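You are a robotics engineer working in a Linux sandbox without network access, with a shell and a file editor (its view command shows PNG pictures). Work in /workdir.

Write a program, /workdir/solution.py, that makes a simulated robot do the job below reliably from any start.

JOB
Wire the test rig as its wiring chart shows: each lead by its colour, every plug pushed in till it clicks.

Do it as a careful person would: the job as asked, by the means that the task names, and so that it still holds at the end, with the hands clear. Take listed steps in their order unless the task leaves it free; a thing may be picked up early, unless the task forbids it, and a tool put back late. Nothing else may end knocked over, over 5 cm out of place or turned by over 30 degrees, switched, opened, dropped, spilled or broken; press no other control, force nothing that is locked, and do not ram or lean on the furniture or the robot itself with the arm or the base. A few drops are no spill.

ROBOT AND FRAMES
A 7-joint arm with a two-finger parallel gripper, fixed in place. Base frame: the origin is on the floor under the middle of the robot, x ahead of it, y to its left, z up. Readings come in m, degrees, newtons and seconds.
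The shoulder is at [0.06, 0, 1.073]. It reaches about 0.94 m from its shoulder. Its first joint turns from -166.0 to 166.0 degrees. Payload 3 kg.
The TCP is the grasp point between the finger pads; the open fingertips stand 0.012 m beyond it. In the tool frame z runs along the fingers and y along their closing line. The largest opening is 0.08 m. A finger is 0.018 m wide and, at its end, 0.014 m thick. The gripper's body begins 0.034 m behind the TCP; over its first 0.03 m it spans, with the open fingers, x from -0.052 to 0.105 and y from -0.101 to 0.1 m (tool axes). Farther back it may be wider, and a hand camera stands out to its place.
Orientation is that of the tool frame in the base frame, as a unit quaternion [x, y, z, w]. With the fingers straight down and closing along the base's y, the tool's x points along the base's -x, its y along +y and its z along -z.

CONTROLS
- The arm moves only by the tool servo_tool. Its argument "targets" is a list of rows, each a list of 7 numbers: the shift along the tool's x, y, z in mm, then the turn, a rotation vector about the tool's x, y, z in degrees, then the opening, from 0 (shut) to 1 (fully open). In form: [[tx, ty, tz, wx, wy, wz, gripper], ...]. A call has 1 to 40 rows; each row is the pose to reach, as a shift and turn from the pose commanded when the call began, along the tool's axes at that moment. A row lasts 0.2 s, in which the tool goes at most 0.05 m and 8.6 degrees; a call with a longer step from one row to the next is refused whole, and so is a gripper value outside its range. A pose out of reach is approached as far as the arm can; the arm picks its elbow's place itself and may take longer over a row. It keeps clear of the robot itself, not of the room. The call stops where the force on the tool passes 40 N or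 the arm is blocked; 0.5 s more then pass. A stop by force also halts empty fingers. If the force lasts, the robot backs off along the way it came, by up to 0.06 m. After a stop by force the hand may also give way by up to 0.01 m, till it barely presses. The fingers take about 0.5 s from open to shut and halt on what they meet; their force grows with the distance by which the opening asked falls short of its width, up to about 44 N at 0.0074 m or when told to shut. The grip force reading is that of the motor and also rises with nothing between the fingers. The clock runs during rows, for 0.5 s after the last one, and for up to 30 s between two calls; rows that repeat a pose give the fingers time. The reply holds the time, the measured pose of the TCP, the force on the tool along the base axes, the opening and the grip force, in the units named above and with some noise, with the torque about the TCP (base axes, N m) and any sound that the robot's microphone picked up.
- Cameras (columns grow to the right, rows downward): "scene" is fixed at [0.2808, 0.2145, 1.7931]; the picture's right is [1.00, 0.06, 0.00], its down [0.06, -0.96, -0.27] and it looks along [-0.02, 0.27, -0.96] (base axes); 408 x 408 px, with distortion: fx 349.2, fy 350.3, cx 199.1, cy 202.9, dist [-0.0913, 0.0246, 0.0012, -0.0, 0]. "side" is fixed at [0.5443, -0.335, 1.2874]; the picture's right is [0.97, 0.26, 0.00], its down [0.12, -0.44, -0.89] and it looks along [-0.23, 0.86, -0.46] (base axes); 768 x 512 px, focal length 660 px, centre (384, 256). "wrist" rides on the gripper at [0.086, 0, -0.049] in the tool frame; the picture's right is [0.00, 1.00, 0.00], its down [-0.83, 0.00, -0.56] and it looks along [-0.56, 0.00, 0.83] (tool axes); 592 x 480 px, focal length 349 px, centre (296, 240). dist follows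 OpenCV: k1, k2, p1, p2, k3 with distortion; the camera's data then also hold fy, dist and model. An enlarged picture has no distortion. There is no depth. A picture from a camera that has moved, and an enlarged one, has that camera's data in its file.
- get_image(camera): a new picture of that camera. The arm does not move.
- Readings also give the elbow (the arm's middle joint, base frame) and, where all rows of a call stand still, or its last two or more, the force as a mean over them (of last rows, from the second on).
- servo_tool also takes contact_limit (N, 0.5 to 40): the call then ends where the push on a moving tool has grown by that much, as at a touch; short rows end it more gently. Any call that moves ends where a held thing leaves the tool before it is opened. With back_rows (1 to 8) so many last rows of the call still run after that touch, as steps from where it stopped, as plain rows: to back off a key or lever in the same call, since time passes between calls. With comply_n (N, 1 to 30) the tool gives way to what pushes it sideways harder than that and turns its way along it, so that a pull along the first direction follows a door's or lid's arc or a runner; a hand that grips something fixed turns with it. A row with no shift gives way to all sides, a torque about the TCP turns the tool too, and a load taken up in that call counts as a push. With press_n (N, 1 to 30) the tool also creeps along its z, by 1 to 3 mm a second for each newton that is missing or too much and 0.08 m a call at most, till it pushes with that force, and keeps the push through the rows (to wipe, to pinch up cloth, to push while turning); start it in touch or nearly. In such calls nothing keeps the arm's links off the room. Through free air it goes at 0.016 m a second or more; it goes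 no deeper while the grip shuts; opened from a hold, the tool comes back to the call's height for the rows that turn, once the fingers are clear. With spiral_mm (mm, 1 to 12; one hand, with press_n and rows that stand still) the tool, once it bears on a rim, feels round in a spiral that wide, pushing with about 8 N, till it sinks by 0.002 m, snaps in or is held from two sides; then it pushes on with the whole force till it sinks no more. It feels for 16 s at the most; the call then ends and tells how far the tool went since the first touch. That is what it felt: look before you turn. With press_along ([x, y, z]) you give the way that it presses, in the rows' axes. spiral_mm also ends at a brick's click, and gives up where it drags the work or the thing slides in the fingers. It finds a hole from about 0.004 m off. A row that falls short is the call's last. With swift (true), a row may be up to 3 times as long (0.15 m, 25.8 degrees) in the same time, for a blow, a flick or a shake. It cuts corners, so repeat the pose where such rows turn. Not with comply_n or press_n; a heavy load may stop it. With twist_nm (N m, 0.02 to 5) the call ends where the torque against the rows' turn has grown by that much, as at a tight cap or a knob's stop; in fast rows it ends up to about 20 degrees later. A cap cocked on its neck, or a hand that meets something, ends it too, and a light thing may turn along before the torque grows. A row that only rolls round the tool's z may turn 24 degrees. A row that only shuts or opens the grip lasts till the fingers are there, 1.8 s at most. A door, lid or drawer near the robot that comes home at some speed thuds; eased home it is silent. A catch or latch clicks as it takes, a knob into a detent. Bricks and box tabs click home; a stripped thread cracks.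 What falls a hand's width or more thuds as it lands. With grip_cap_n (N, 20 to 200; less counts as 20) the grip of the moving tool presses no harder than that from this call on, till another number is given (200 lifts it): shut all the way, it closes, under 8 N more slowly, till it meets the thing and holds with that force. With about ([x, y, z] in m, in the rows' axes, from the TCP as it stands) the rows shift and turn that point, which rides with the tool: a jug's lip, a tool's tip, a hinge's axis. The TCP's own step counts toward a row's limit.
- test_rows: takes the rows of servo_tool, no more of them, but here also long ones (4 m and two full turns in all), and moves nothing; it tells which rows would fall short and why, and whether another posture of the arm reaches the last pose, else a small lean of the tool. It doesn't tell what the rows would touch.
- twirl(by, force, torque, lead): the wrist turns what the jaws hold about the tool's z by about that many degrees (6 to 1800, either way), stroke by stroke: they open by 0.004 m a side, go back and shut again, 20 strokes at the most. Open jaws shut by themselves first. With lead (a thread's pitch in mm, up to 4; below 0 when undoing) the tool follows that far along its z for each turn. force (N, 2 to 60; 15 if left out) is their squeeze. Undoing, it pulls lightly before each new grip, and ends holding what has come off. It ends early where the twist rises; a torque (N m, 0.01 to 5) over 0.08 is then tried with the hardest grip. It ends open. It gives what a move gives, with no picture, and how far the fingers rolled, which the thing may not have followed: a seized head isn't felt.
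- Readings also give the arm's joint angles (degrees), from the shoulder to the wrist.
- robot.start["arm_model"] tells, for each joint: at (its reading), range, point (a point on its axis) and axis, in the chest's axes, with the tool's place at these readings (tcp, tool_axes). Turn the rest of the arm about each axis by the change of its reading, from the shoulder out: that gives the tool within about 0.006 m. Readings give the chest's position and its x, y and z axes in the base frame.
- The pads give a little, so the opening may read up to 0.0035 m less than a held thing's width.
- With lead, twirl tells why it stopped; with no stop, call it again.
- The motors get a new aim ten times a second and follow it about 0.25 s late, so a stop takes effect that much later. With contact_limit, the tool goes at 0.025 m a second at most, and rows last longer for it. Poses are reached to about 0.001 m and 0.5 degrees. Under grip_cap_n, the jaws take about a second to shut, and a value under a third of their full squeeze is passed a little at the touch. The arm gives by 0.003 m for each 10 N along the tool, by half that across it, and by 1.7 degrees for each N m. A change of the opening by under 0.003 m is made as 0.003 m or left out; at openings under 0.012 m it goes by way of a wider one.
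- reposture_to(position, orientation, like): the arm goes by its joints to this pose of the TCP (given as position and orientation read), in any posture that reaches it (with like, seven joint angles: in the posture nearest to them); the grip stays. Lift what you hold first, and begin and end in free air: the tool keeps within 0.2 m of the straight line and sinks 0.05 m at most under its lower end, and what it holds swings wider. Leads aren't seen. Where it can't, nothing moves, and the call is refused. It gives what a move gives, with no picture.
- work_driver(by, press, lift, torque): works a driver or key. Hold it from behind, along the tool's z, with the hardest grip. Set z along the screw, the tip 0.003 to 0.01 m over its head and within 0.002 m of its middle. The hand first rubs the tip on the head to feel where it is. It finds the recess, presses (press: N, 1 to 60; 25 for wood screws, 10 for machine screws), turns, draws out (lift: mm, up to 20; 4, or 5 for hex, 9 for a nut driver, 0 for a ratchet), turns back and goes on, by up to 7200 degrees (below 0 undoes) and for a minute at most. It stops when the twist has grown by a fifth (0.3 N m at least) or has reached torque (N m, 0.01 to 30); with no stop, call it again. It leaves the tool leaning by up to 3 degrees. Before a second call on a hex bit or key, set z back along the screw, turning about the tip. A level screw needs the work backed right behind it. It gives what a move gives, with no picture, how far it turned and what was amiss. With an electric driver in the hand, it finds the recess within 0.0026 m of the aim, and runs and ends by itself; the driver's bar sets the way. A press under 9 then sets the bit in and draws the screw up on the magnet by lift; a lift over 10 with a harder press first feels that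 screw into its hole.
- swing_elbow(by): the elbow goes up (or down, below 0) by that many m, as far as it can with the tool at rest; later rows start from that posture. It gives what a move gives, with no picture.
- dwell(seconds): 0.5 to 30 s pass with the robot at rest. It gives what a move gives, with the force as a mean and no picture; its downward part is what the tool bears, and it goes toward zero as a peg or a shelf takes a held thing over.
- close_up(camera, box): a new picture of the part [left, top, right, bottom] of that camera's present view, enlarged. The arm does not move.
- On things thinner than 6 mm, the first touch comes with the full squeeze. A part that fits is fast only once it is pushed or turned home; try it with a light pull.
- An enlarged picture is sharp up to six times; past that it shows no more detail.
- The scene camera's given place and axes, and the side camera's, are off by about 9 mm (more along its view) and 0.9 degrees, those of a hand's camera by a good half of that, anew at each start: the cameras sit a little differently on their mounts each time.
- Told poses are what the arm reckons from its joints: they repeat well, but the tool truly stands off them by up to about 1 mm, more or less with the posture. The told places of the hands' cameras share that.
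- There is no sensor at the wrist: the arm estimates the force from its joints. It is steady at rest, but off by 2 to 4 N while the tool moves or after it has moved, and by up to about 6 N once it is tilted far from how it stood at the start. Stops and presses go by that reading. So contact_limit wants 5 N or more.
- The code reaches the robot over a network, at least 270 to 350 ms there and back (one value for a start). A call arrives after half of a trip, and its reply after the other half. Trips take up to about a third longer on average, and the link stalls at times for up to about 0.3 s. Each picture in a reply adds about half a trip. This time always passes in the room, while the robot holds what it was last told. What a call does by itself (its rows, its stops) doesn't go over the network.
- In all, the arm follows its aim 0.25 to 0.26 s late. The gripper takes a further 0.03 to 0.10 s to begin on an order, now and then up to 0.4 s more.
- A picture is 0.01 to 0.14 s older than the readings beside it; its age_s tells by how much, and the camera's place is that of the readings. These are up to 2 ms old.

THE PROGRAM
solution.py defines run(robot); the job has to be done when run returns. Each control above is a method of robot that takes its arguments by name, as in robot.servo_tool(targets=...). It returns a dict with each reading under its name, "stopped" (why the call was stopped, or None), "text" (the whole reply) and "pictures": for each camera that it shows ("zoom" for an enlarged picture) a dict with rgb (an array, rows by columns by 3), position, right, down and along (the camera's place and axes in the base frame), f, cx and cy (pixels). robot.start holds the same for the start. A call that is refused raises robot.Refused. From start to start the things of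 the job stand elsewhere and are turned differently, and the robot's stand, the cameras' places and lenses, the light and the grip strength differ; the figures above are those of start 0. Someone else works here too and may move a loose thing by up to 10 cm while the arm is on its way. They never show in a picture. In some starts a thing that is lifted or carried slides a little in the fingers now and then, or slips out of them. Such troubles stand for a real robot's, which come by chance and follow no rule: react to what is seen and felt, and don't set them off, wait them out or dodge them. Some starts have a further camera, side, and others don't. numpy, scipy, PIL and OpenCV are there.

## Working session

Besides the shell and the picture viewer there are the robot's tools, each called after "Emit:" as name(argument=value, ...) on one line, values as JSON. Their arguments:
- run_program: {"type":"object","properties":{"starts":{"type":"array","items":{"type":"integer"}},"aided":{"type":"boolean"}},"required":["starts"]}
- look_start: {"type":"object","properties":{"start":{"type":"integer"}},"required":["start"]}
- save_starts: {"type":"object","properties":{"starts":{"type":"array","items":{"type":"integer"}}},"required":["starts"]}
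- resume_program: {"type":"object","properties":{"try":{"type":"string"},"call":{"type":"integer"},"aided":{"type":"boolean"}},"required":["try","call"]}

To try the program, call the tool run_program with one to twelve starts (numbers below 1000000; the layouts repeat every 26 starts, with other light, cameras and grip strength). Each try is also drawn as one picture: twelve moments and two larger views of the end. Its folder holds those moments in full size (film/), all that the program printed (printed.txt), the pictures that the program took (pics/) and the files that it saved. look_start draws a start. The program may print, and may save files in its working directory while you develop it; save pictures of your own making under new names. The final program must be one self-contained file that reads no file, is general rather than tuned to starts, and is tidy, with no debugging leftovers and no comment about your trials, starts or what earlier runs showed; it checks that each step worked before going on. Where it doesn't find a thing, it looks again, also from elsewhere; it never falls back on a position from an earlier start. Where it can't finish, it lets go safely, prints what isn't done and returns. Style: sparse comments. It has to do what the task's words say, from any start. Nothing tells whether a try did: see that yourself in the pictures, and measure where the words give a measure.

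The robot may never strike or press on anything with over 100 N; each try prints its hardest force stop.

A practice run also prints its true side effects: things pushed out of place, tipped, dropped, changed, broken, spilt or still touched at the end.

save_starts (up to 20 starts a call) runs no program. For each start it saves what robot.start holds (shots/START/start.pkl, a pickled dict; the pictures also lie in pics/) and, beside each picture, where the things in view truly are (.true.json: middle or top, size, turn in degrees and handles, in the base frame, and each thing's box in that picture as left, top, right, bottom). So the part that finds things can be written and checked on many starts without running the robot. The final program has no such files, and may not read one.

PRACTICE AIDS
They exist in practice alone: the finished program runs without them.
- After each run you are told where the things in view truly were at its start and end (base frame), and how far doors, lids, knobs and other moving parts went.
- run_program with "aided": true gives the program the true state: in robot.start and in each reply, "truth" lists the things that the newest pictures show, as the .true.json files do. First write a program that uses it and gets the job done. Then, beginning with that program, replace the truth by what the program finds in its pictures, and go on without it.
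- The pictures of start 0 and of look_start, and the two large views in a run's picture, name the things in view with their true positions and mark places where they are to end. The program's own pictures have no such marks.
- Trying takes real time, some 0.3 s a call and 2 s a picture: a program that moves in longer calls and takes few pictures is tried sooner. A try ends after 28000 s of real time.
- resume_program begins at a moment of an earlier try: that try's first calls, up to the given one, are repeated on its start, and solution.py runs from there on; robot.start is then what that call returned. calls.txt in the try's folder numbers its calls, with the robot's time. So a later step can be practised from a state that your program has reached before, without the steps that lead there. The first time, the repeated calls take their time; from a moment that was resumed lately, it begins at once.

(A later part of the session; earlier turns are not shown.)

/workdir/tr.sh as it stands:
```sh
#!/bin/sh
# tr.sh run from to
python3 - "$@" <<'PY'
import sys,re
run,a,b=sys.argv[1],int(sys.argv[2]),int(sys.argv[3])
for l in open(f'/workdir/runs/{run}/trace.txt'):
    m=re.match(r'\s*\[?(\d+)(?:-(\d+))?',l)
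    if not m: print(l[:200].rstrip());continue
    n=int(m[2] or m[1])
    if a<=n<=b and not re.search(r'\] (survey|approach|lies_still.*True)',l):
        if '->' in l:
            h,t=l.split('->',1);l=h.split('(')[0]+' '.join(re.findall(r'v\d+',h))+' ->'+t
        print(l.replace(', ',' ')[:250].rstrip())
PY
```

View /workdir/v/a.png

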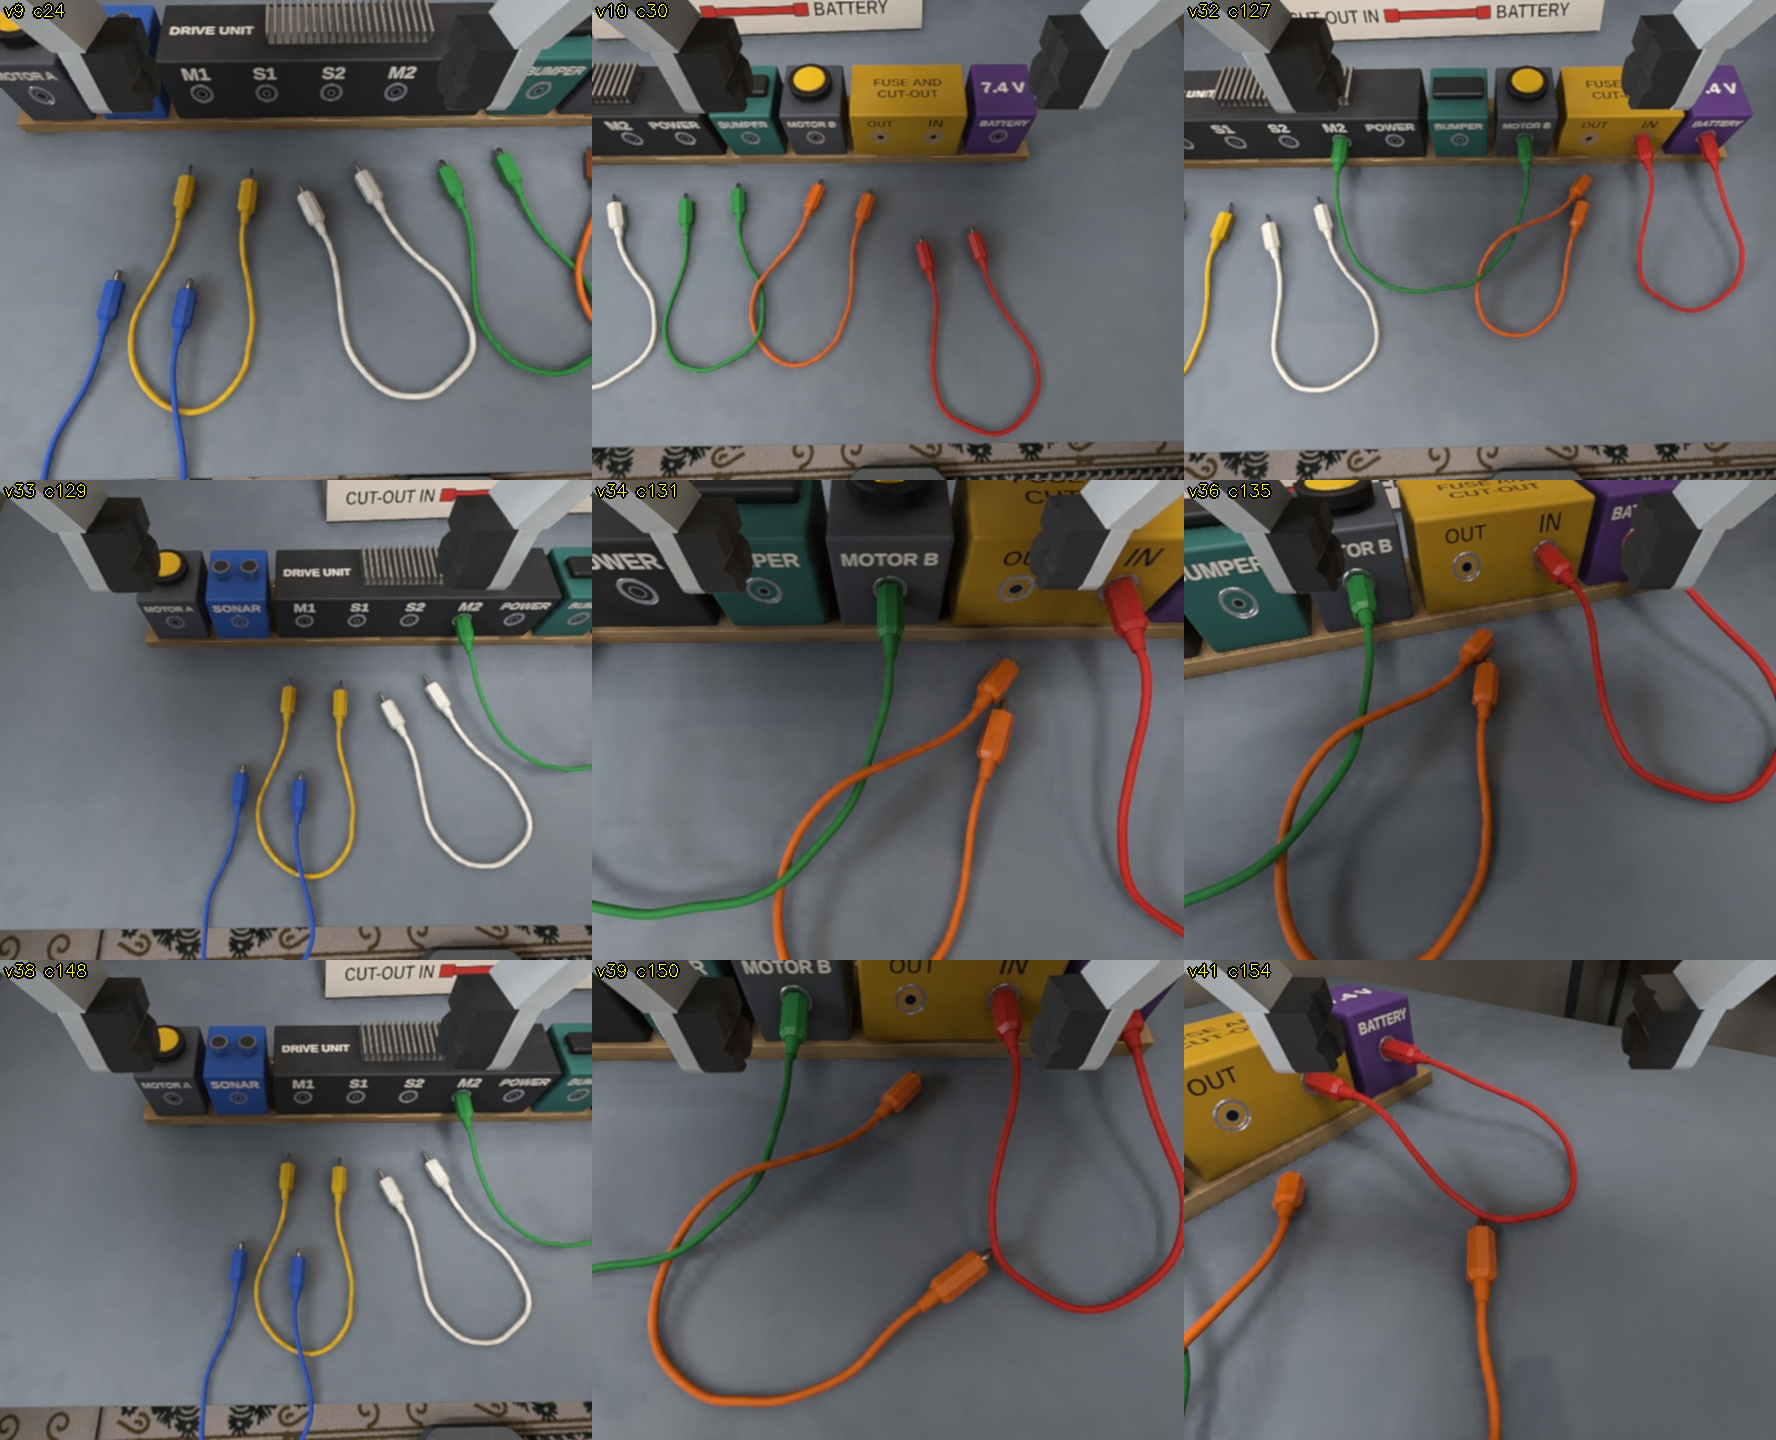

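```bash
cd /workdir && cat src/40_grasps.py
```

```text
# ---------------------------------------------------------------- grasps

def slab(x, y, z):
    return grid(z * EZ, EX, EY, np.linspace(*x), np.linspace(*y)).reshape(-1, 3) * MM


HAND_UNDERSIDE = np.r_[slab((-21, 21, 5), (-102, 102, 25), -34), slab((68, 115, 5), (-14, 14, 4), -38),
                       slab((-52, -28, 3), (-30, 30, 5), -58), slab((-32, 32, 3), (-104, 104, 9), -56),
                       slab((-10, 10, 3), (-46, 46, 12), -26), slab((-10, 10, 3), (-30, 30, 7), 3)]
LEAST_SLANT, MOST_SLANT = -5, 28  # of the hand to a plug that it is to push in


@dataclass
class Grasp:
    place: np.ndarray
    yaw: float
    tilt: float
    opening: float
    cost: float
    tow_to: tuple = None  # (place, yaw) of the hand, where the grasp only serves to draw the plug clear

    @property
    def axes(self):
        return hand(self.yaw, self.tilt)


def hand_fits(place, axes, seated):
    """Whether the hand keeps off the table, the rig and the plugs in it."""
    x, y, z = (place + HAND_UNDERSIDE @ axes.T).T
    height = np.select([y > 0.05, y > 0.004, y > -0.004, y > -0.008], [0.2, 0.09, 0.076, 0.015], 0.003)
    for k in seated:
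        height = np.maximum(height, (np.abs(x - SOCKETS[k, 0]) < 0.008) * (y > -0.034) * 0.0495)
    return bool((z > height).all())


def grip_place(point, yaw, tilt, clearance=0.001):
    lowest = clearance + 0.012 * np.cos(np.radians(tilt)) + 0.009 * abs(np.sin(np.radians(tilt)))
    down = hand(yaw, tilt)[:, 2]
    return point + down * max(lowest - point[2], 0.003) / down[2]


def plain_grasp_fits(plug, seated):
    return abs(plug.yaw) < 80 and hand_fits(grip_place(plug.place, plug.yaw, 14), hand(plug.yaw, 14), seated)


def crowding(plug, points):
    """From 0 to 1, how near these points of leads come to where the fingers would go."""
    aside, ahead, _ = np.abs((points - plug.place) @ turn("z", plug.yaw)).T
    gap = np.hypot(np.maximum(aside - 0.015, 0) * 0.8, np.maximum(ahead - 0.008, 0)).min(initial=1)
    return np.exp(-(gap / 0.015) ** 2)


def hanging(sockets):
    """Roughly where a lead hangs from one socket or between two."""
    a, x = np.linspace(0, np.pi, 80), SOCKETS[sockets, 0]
    out = np.sin(a) ** 0.8
    return np.c_[x.mean() + np.ptp(x) / 2 * np.cos(a), -0.038 - (0.144 - 0.25 * np.ptp(x)) * out, 0.042 - 0.04 * out]


def hindrance(plug, sockets):
    """How much a lead in these sockets would be in the way of taking the plug."""
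    return crowding(plug, hanging(sockets)) + 0.6 * (plain_grasp_fits(plug, ()) > plain_grasp_fits(plug, sockets))


def first_lead(plugs, lying, chart):
    """The colour to begin with, so that the leads get in each other's way as little as may be."""
    colours = sorted({p.colour for p in plugs})
    cost = Counter()
    for first, later in itertools.permutations(colours, 2):
        cost[first, later] = 0.01 * (chart.index(first) < chart.index(later))
        for plug in plugs:
            if plug.colour == first:
                cost[first, later] += 1.5 * crowding(plug, lying[later])
            elif plug.colour == later:
                cost[first, later] += hindrance(plug, [k for k, c in enumerate(chart) if c == first])
    return min(itertools.permutations(colours), key=lambda o: sum(map(cost.get, itertools.combinations(o, 2))))[0]


def free_spots(plug, obstacles, seated, spare_reach):
    """(cost, plug) for places near by where the plug could lie and be easy to take."""
    spots = []
    for aside, y in itertools.product(np.arange(-0.09, 0.1, 0.015), np.arange(-0.06, -0.2, -0.015)):
        spot = Plug(plug.colour, np.array([plug.place[0] + aside, y, BODY_RADIUS]), 0.0)
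        if spare_reach(spot.place, hand(0, 12)) > 0.005 and plain_grasp_fits(spot, seated):
            spots.append((2 * crowding(spot, obstacles) + 5 * np.linalg.norm(spot.place - plug.place), spot))
    return sorted(spots, key=lambda s: s[0])


class Planner:
    """Weighs the ways of taking hold of a plug, or of its cable, among the leads round it."""

    def __init__(self, plug, sights, seated, spare_reach, tried):
        self.plug, self.seated, self.spare_reach, self.tried = plug, seated, spare_reach, tried
        points, own = clutter_round(plug, sights)
        self.trail = follow_cable(plug, points[own])
        line = np.array([plug.outward(-0.018 * EY)] + [place for place, _ in self.trail])
        tail = own & (np.linalg.norm((points[:, None] - line) * [1, 1, 0.4], axis=2).min(1) < 0.0075)
        self.clutter, self.own = points[~tail], own[~tail]

    def hold(self, point, yaw, swing, tilt, clearance, lanes):
        """The best grasp of a point with the hand set so, over (opening, shift aside) lanes in mm; None if none."""
        yaw = (yaw + swing + 180) % 360 - 180
        narrowest = min(opening - 2 * abs(shift) for opening, shift in lanes) + 21 * np.tan(np.radians(abs(swing)))
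        place, axes = grip_place(point, yaw, tilt, clearance), hand(yaw, tilt)
        if not -80 < yaw < 150 or not hand_fits(place, axes, self.seated) or self.spare_reach(place, axes) < 0.004:
            return None
        ahead, aside, up = ((place - self.clutter) @ axes).T / MM
        weight = ramp(np.abs(ahead), 12, 8) * (self.clutter[:, 2] > clearance)
        grasps = []
        for opening, shift in lanes:
            opening = max(opening, narrowest + 2 * abs(shift))
            out = np.abs(aside - shift) - opening / 2
            under = weight @ ramp(out, 16, 12)
            brushed = (weight * (1 + 4 * self.own)) @ ramp(out - 1.3 * np.clip(up - 6, 0, 16), 17, 11)
            cost = min(under / 15, 3) + under / 150 + brushed / 200 + (abs(opening - lanes[0][0]) + abs(shift)) / 30
            at = place - shift * MM * axes[:, 1]
            cost += 2 * sum(np.linalg.norm(at - g.place) < 0.008 and hue_gap(yaw, g.yaw) < 20 for g in self.tried)
            grasps.append(Grasp(at, yaw, tilt, opening * MM, cost))
        return min(grasps, key=lambda g: g.cost)

    def cheapest(self, options, lanes):
        best = None
        for cost, *setting in sorted(options, key=lambda o: o[0]):
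            if best and cost >= best.cost:
                break
            grasp = self.hold(*setting, lanes)
            if grasp and (not best or grasp.cost + cost < best.cost):
                best = replace(grasp, cost=grasp.cost + cost)
        return best

    def direct(self, socket):
        """A grasp of the plug's body with which it can go into the socket."""
        plug, options = self.plug, []
        for tilt in (12, 17, 21, 6, 0, -8, -16):
            slant = tilt - plug.pitch
            at_socket = SOCKETS[socket] - 0.016 * EY - 0.008 * hand(0, slant)[:, 2]
            if LEAST_SLANT + 3 < slant < MOST_SLANT - 3 and self.spare_reach(at_socket, hand(0, slant)) > 0.008:
                options += [(abs(swing) / 22 + abs(slant - 12) / 20 + abs(along + 2) / 14 + (clearance - 1) / 3,
                             plug.outward(along * MM * EY), plug.yaw, swing, tilt, clearance * MM)
                            for swing in (0, 10, -10, 20, -20, 30, -30, 40, -40) for along in (-2, -7, 3)
                            for clearance in ((1, 4.5) if tilt == 0 else (1,))]
        return self.cheapest(options, ((26, 0), (18, 0), (22, -3), (22, 3), (32, -7), (32, 7)))

    def tow(self, obstacles):
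        """A grasp of the plug or its cable, and where to draw it so that the plug lies clear."""
        plug, tows = self.plug, []
        obstacles = np.r_[obstacles, self.clutter[::4]]
        spots = [s for s in free_spots(plug, obstacles, self.seated, self.spare_reach)
                 if np.linalg.norm(s[1].place - plug.place) > 0.02][:40]
        for n, (point, yaw) in enumerate([(plug.place, plug.yaw)] + self.trail[:-1]):
            options = [(abs(swing) / 50 + abs(tilt - 4) / 30 + n / 25, point, yaw + flip, swing, tilt, 0.0003)
                       for swing in (0, 20, -20, 40, -40) for flip in (0, 180) for tilt in (4, 12, 20, -10)]
            grasp = self.cheapest(options, ((16, 0), (10, 0), (16, 4), (16, -4)) if n else ((28, 0), (19, 0)))
            for cost, spot in spots if grasp else ():
                swing = np.clip(grasp.yaw - plug.yaw, -80, 150) - grasp.yaw
                end = (spot.place + turn("z", swing) @ (grasp.place - plug.place)) * [1, 1, 0]
                end[2] = grip_place(spot.place, 0, grasp.tilt)[2]
                if end[1] < -0.25 or not all(
                        hand_fits(grasp.place + t * (end - grasp.place), hand(grasp.yaw + t * swing, grasp.tilt),
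                                  self.seated) for t in (0.25, 0.5, 0.75, 1)):
                    continue
                way = np.linspace(grasp.place, end, 8)[1:, None, :2]
                met = np.linalg.norm((obstacles[:, :2] - way) * [0.6, 1], axis=2).min(1, initial=1) < 0.012
                pushed = np.maximum.accumulate(met).mean() * np.linalg.norm(end - grasp.place)
                lag = n * abs(spot.place[0] - plug.place[0])
                tows.append(replace(grasp, cost=grasp.cost + cost + 10 * pushed + lag, tow_to=(end, grasp.yaw + swing)))
        return min(tows, key=lambda g: g.cost, default=None)
```

```bash
cd /workdir && cat resume.py build.sh dev_tail.py ed.py; cat src/50_arm.py
```

```text
# resume.py run call [extra.py]: builds solution.py so that it carries on from that call
import sys,pickle,os,numpy as np
run,call=sys.argv[1],int(sys.argv[2])
os.system('./build.sh')
V=pickle.load(open(f'runs/{run}/log.pkl','rb'))['views']
v=([v for v in V if v['call']>call] or V[-1:])[0]
s=f'''
def _init3(self, robot):
    robot.start.setdefault('arm_model', {{'point': [[0.06, 0, 0]]}}); robot.n = {call}
    robot.start['pictures'] = robot.r.get_image(camera='wrist')['pictures']; robot.n += 1
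    _init2(self, robot)
    self.arm.frame = Frame(np.array({v['origin'].tolist()}), {float(v['yaw'])}); self.arm.mount = np.array({v['mount'].tolist()})
    self.seated = set({sorted(v['seated'])})
    self.chart = 'blue yellow blue yellow white green orange white green orange red red'.split()
Job.__init__ = _init3
Job.spot_rig = lambda self: self.arm.frame
Job.measure_rig = Job.face_rig = lambda self: None
Job.study_chart = lambda self: self.chart
'''
open('solution.py','a').write(s+(open(sys.argv[3]).read() if len(sys.argv)>3 else ''))
#!/bin/sh
cd /workdir
if [ "$1" = final ]; then cat src/*.py > solution.py; else cat src/*.py dev_tail.py > solution.py; fi
python3 -c "import solution" && (python3 -m pyflakes solution.py 2>/dev/null; wc -l solution.py)


import pickle as _pk, sys as _sys, time as _time, traceback as _tb
_run = run
_ev = []
_txt = open('trace.txt', 'w')
def _p(*a):
    print(*a, file=_txt, flush=True)
class _Rec:
    def __init__(s, robot):
        s.r = robot; s.start = robot.start; s.Refused = robot.Refused; s.n = 0
    def __getattr__(s, name):
        def call(**kw):
            s.n += 1
            try:
                s.last = getattr(s.r, name)(**kw); return s.last
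            except s.Refused as e:
                _p('REFUSED', name, e); raise
        return call
def _short(x):
    if isinstance(x, Plug): return f'<{x.colour} {(x.place*1000).round(1).tolist()} yaw {x.yaw:.1f} pitch {x.pitch:.1f} s {x.score:.2f}>'
    if isinstance(x, Grasp): return f'<G {(x.place*1000).round(1).tolist()} yaw {x.yaw:.0f} tilt {x.tilt} open {x.opening*1000:.0f} {"TOW "+_short(x.tow_to) if x.tow_to else ""} cost {x.cost:.2f}>'
    if isinstance(x, (tuple, list)): return '(' + ', '.join(_short(i) for i in x) + ')'
    if isinstance(x, dict): return '{}'
    if isinstance(x, np.ndarray): return str((x*1000).round(1).tolist()) if x.size < 7 else f'arr{x.shape}'
    if isinstance(x, Sight): return f'v{x.view._id}'
    if isinstance(x, View): return f'v{getattr(x,"_id",None)}'
    if isinstance(x, float): return f'{x:.4g}'
    if isinstance(x, (Job, Arm)) or callable(x): return ''
    return str(x)
def _plain(x):
    if isinstance(x, (Plug, Grasp)): return (type(x).__name__, dict(vars(x)))
    if isinstance(x, Sight): return ('view', x.view._id)
    if isinstance(x, View): return ('view', getattr(x, '_id', None))
    if isinstance(x, (tuple, list, set)): return [_plain(i) for i in x]
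    if isinstance(x, (Job, Arm, dict)) or callable(x): return None
    return x
_views = []
_fails = []
def _wrap(owner, name):
    f = owner[name] if isinstance(owner, dict) else getattr(owner, name)
    def g(*a, **k):
        n = _rec.n
        r = f(*a, **k)
        if name == 'ring_shift' and len(a) > 2: return r
        _p(f'[{n}-{_rec.n}] {name}', _short(a), '->', _short(r)); _ev.append((name, n, _plain(a), _plain(r)))
        if name == 'connect' and not r: _fails.append(f'{a[1].colour[0]}{a[2]}@{n}')
        return r
    if isinstance(owner, dict): owner[name] = g
    else: setattr(owner, name, g)
for _n in ('place_plug', 'plan_grasp', 'lies_still', 'fit_held', 'ring_shift', 'seat_of', 'plan_pull'):
    if _n in globals(): _wrap(globals(), _n)
for _n in list(vars(Job)):
    if _n[0] != '_' and _n not in ('open_sockets', 'let_go', 'spot_rig', 'obstacles', 'holds_plug', 'holds_anything', 'hover', 'undone', 'held_plug'): _wrap(Job, _n)
_look = Arm.look
def _look2(self, camera='wrist', box=None):
    v = _look(self, camera, box); v._id = len(_views)
    pic = dict(v.picture); pic['rgb'] = cv2.imencode('.png', v.rgb)[1]
    _views.append(dict(picture=pic, origin=self.frame.origin, yaw=self.frame.yaw, mount=self.mount * (camera == 'wrist'), fingers=v.fingers,
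                       place=self.place, axes=self.axes, width=self.width, call=_rec.n, box=box, seated=set(_job.seated), truth=_rec.last.get('truth')))
    return v
Arm.look = _look2
_note = Arm.note
def _note2(self, reply, *a, **k):
    _note(self, reply, *a, **k)
    f = _sys._getframe(1)
    while f.f_code.co_name in ('move', 'travel', 'grip', 'hover'): f = f.f_back
    if f.f_code.co_name != 'look_at' or reply['stopped'] or reply.get('heard'):
        extra = [l for l in reply['text'].split('\n') if l.split(':')[0] not in reply and not l.startswith('truth')]
        _p(f'   {_rec.n} t{reply["time"]:.0f} {f.f_code.co_name}', (self.place*1000).round(1).tolist(), 'F', (np.array(reply.get('mean force', reply['ft_force'])) @ self.frame.axes).round(1).tolist(), 'w', round(self.width*1000, 1), reply.get('heard') or '', (reply['stopped'] or '')[:50], *[e[:300] for e in extra])
Arm.note = _note2
_init = Job.__init__
def _init2(self, robot):
    global _job
    _job = self; _init(self, robot)
Job.__init__ = _init2
def run(robot):
    global _rec
    _rec = _Rec(robot); t = _time.time()
    try:
        _run(_rec)
    except Exception:
        print(_tb.format_exc()[-700:])
    finally:
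        print('seated', len(_job.seated), 'tows', dict(+_job.tows), 'fails', *_fails, 'cpu', round(_time.process_time()), 'real', round(_time.time() - t))
        _pk.dump(dict(views=_views, ev=_ev), open('log.pkl', 'wb'))
def sub(f,a,b,n=1):
    s=open(f).read();assert a in s,(f,a);open(f,'w').write(s.replace(a,b))
def between(f,a,b,new):
    s=open(f).read();i=s.index(a);j=s.index(b,i) if b else len(s);open(f,'w').write(s[:i]+new+s[j:])
# ---------------------------------------------------------------- arm

class Arm:
    """Moves and pictures in the current frame. Keeps track of the pose last commanded."""

    def __init__(self, robot):
        self.robot = robot
        self.frame = Frame(np.zeros(3), 0.0)
        self.mount = np.zeros(6)
        self.reply = robot.start
        self.sounds = set()
        self.aim = self.measured()
        self.opening = float(robot.start["grip_width"])
        self.shoulder = robot.start["chest position"] + np.array(robot.start["arm_model"]["point"][0])

    def measured(self):
        return np.array(self.reply["position"], float), Rotation.from_quat(self.reply["orientation"])

    @property
    def place(self):
        return (self.measured()[0] - self.frame.origin) @ self.frame.axes

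    @property
    def axes(self):
        return self.frame.axes.T @ self.measured()[1].as_matrix()

    @property
    def width(self):
        return float(self.reply["grip_width"])

    def has_heard(self, sound):
        """Whether this sound came since that was last asked."""
        heard = sound in self.sounds
        self.sounds.discard(sound)
        return heard

    def listen(self, reply):
        heard = str(reply.get("heard")).replace("click", "snap")
        self.sounds.update(sound for sound in ("snap", "pop") if sound in heard)

    def note(self, reply, aim=None):
        self.reply = reply
        self.listen(reply)
        place, rotation = self.measured()
        if aim is not None and not reply["stopped"]:
            off, twist = place - aim[0], (aim[1].inv() * rotation).as_rotvec()
            if np.linalg.norm(off) < 0.004 and np.linalg.norm(twist) < 0.03:
                place, rotation = aim[0] + 0.3 * off, aim[1] * Rotation.from_rotvec(0.3 * twist)
        self.aim = place, rotation

    def move(self, *poses, opening=None, step=0.035, hold=0, **options):
        """Goes through (place, axes) poses in straight lines; tells whether it came to the last."""
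        if opening is not None:
            self.opening = opening
        path = [self.aim]
        for place, axes in poses:
            (a, ra), b = path[-1], self.frame.outward(np.asarray(place, float))
            twist = (ra.inv() * Rotation.from_matrix(self.frame.axes @ axes)).as_rotvec()
            count = int(max(np.linalg.norm(b - a) / step, np.degrees(np.linalg.norm(twist)) / 7.5)) + 1
            path += [(a + (b - a) * t, ra * Rotation.from_rotvec(twist * t)) for t in np.arange(1, count + 1) / count]
        path = path[1:] + path[-1:] * hold
        goal = path[-1]
        while path:
            part, path = path[:40], path[40:]
            start, back = self.aim[0], self.aim[1].inv()
            rows = [np.r_[back.apply(p - start) / MM, (back * r).as_rotvec(degrees=True),
                          min(self.opening / WIDE, 1)].tolist() for p, r in part]
            self.note(self.robot.servo_tool(targets=rows, **options), part[-1])
            if self.reply["stopped"] or not self.is_at(part[-1]):
                break
        return self.is_at(goal)

    def is_at(self, pose):
        place, rotation = self.measured()
        return np.linalg.norm(place - pose[0]) < 0.004 and (rotation.inv() * pose[1]).magnitude() < 0.03

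    def travel(self, place, axes, **options):
        """A move through free air, in another posture of the arm if need be."""
        if self.move((place, axes), **options):
            return True
        goal = self.frame.outward(np.asarray(place, float)), Rotation.from_matrix(self.frame.axes @ axes)
        try:
            self.note(self.robot.reposture_to(position=goal[0].tolist(), orientation=goal[1].as_quat().tolist()))
        except self.robot.Refused:
            return False
        return self.is_at(goal)

    def grip(self, opening):
        self.move(opening=opening, hold=2)
        self.aim = self.measured()

    def nudge(self, shift, **options):
        """Shifts the pose commanded, so that a push that is on stays on."""
        place, rotation = self.aim
        self.move(((place - self.frame.origin) @ self.frame.axes + shift, self.frame.axes.T @ rotation.as_matrix()),
                  **options)

    def press(self, direction, force, **options):
        self.move(hold=6, press_n=force, press_along=(direction @ self.axes).tolist(), **options)
        self.aim = self.measured()

    def spare_reach(self, place, axes):
        """How far the arm is from its full stretch at this pose."""
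        along = self.frame.axes @ axes[:, 2]
        wrist = self.frame.outward(place) - WRIST_BACK * along - self.shoulder
        aside = np.linalg.norm(np.cross(wrist, along)) - WRIST_ASIDE
        return FULL_STRETCH - np.hypot(wrist @ along, aside)

    def look(self, camera="wrist", box=None):
        reply = self.robot.get_image(camera=camera) if box is None else self.robot.close_up(camera=camera, box=box)
        self.listen(reply)
        picture = reply["pictures"][camera if box is None else "zoom"]
        if camera != "wrist":
            return View(picture, self.frame)
        fingers = [self.place + ((FINGER + self.width / 2 * EY) * [1, side, 1]) @ self.axes.T for side in (-1, 1)]
        return View(picture, self.frame, self.mount, fingers)

    def box_round(self, place, width):
        """The part of the hand camera's picture round a place."""
        start = self.robot.start
        offset = Rotation.from_quat(start["orientation"]).apply((place - self.place) @ self.axes)
        view = View(start["pictures"]["wrist"], Frame(np.array(start["position"]), 0.0), self.mount)
        size = np.array(view.rgb.shape[1::-1])
        half = size * width / size[0] / 2
        middle = np.clip(view.project(offset), half, size - half)
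        return np.r_[middle - half, middle + half].round().astype(int).tolist()

    def look_at(self, target, distance, yaw=0.0, tilt=0.0, zoom=None):
        """A picture centred on the target; the hand leans back further where the arm wouldn't reach."""
        for lean in np.arange(tilt, 50, 3):
            axes = hand(yaw, lean)
            place = np.asarray(target) - axes @ (CAMERA_ALONG * distance + CAMERA_AT)
            if self.spare_reach(place, axes) > 0.015:
                break
        self.travel(place, axes, opening=WIDE)
        return self.look(box=zoom and self.box_round(target, zoom))
```

```bash
cd /workdir && ./tr.sh 017_start117 500 740 | grep -E "next_plug|carry \[|lay_down \[|connect \[|plan v.* v.* v" | cut -c1-170 | head -60
```

```text
[502-502] plan v120 v121 v122 -> <G [57.6 -170.9 14.6] yaw 41 tilt 12 open 26  cost 0.03>
   509 t1057 carry [0.7 -64.0 49.1] F [3.0 1.5 -0.4] w 11.9
[517-519] next_plug  -> (<orange [475.6 -146.0 6.5] yaw -96.0 pitch 0.0 s 0.93> 6)
[525-525] plan v125 v126 v127 -> <G [467.3 -147.2 17.5] yaw -79 tilt -8 open 26  cost 3.24>
   532 t1103 carry [455.8 -147.4 22.4] F [5.3 2.7 0.6] w 12.6  stopped in row 2: the force on the tool changed by
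   533 t1105 lay_down [457.5 -149.0 23.1] F [4.3 4.0 0.2] w 12.6  stopped in row 5: the force on the tool changed by
[537-539] next_plug  -> (<orange [469.7 -145.8 6.5] yaw -102.0 pitch 0.0 s 0.93> 6)
[545-545] plan v130 v131 v132 -> <G [462.7 -146.3 16.6] yaw -75 tilt -8 open 26  cost 2.03>
   552 t1139 carry [447.3 -148.1 22.6] F [3.8 2.0 -1.2] w 12.2  stopped in row 3: the force on the tool changed by
   553 t1141 lay_down [450.0 -150.3 24.0] F [6.4 3.7 1.3] w 12.2  stopped in row 6: the force on the tool changed by
[557-559] next_plug  -> (<orange [467.0 -145.1 6.5] yaw -96.0 pitch 0.0 s 0.93> 6)
[565-565] plan v135 v136 v137 -> <G [458.0 -145.5 15.6] yaw -74 tilt -8 open 26  cost 2.70>
   572 t1176 carry [444.6 -147.7 21.3] F [4.3 3.8 1.2] w 12.2  stopped in row 3: the force on the tool changed by
   573 t1179 lay_down [454.8 -153.7 22.8] F [2.0 2.8 -0.7] w 12.2  stopped in row 8: the force on the tool changed by
[577-579] next_plug  -> (<orange [470.8 -146.7 6.5] yaw -90.0 pitch 0.0 s 0.93> 6)
[585-585] plan v140 v141 v142 -> <G [463.2 -149.1 17.6] yaw -79 tilt -8 open 26  cost 6.74>
   592 t1214 carry [456.5 -149.2 22.2] F [2.8 5.0 0.3] w 13.3  stopped in row 2: the force on the tool changed by
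   593 t1216 lay_down [458.2 -151.7 22.5] F [2.7 3.2 0.1] w 13.0  stopped in row 5: the force on the tool changed by
[597-599] next_plug  -> (<orange [417.5 -106.6 6.5] yaw 0.0 pitch 0.0 s 0.83> 6)
[607-611] next_plug  -> (<orange [474.7 -150.2 6.5] yaw -78.0 pitch 0.0 s 0.84> 6)
[617-617] plan v151 v152 v153 -> <G [465.1 -148.5 13.9] yaw -74 tilt 6 open 26  cost 4.74>
   624 t1273 carry [456.8 -151.3 18.7] F [5.8 3.0 1.0] w 13.3  stopped in row 2: the force on the tool changed by
   625 t1275 lay_down [460.7 -153.6 19.6] F [5.2 1.8 -1.0] w 13.3  stopped in row 6: the force on the tool changed by
[629-639] next_plug  -> (<orange [476.8 -149.7 6.5] yaw -66.0 pitch 0.0 s 0.81> 6)
[645-645] plan v160 v161 v162 -> <G [471.7 -149.9 13.0] yaw -56 tilt 0 open 28  cost 4.68>
   652 t1331 carry [464.2 -153.8 17.8] F [3.7 3.8 0.9] w 13.3  stopped in row 2: the force on the tool changed by
   653 t1333 lay_down [465.9 -154.9 19.0] F [2.1 4.0 -1.6] w 13.0  stopped in row 5: the force on the tool changed by
[657-667] next_plug  -> (<orange [474.0 -151.7 6.5] yaw -78.0 pitch 0.0 s 0.80> 6)
[673-673] plan v169 v170 v171 -> <G [471.1 -152.3 13.0] yaw -43 tilt 0 open 28  cost 4.72>
   681 t1383 carry [466.1 -157.6 18.1] F [3.7 3.3 -0.8] w 12.6  stopped in row 2: the force on the tool changed by
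   682 t1385 lay_down [467.4 -158.3 18.4] F [6.9 2.6 -0.7] w 12.6  stopped in row 4: the force on the tool changed by
[686-692] next_plug  -> (<orange [472.5 -153.7 6.5] yaw -72.0 pitch 0.0 s 0.84> 6)
[698-698] plan v176 v177 v178 -> <G [476.5 -152.2 13.0] yaw -38 tilt 0 open 28  cost 4.48>
   706 t1433 carry [474.6 -157.7 16.4] F [4.7 2.2 -1.0] w 13.3  stopped in row 2: the force on the tool changed by
   707 t1435 lay_down [476.9 -158.9 19.5] F [4.3 4.1 -2.0] w 13.3  stopped in row 6: the force on the tool changed by
[711-713] next_plug  -> (<orange [483.2 -158.9 6.5] yaw -72.0 pitch 0.0 s 0.90> 6)
[719-719] plan v181 v182 v183 -> <G [475.3 -159.4 16.0] yaw -76 tilt -8 open 26  cost 5.78>
   726 t1470 carry [469.9 -158.8 20.5] F [4.2 5.5 -0.5] w 12.2  stopped in row 2: the force on the tool changed by
   727 t1472 lay_down [471.2 -160.2 20.8] F [2.8 4.4 -0.8] w 12.2  stopped in row 7: the force on the tool changed by
```

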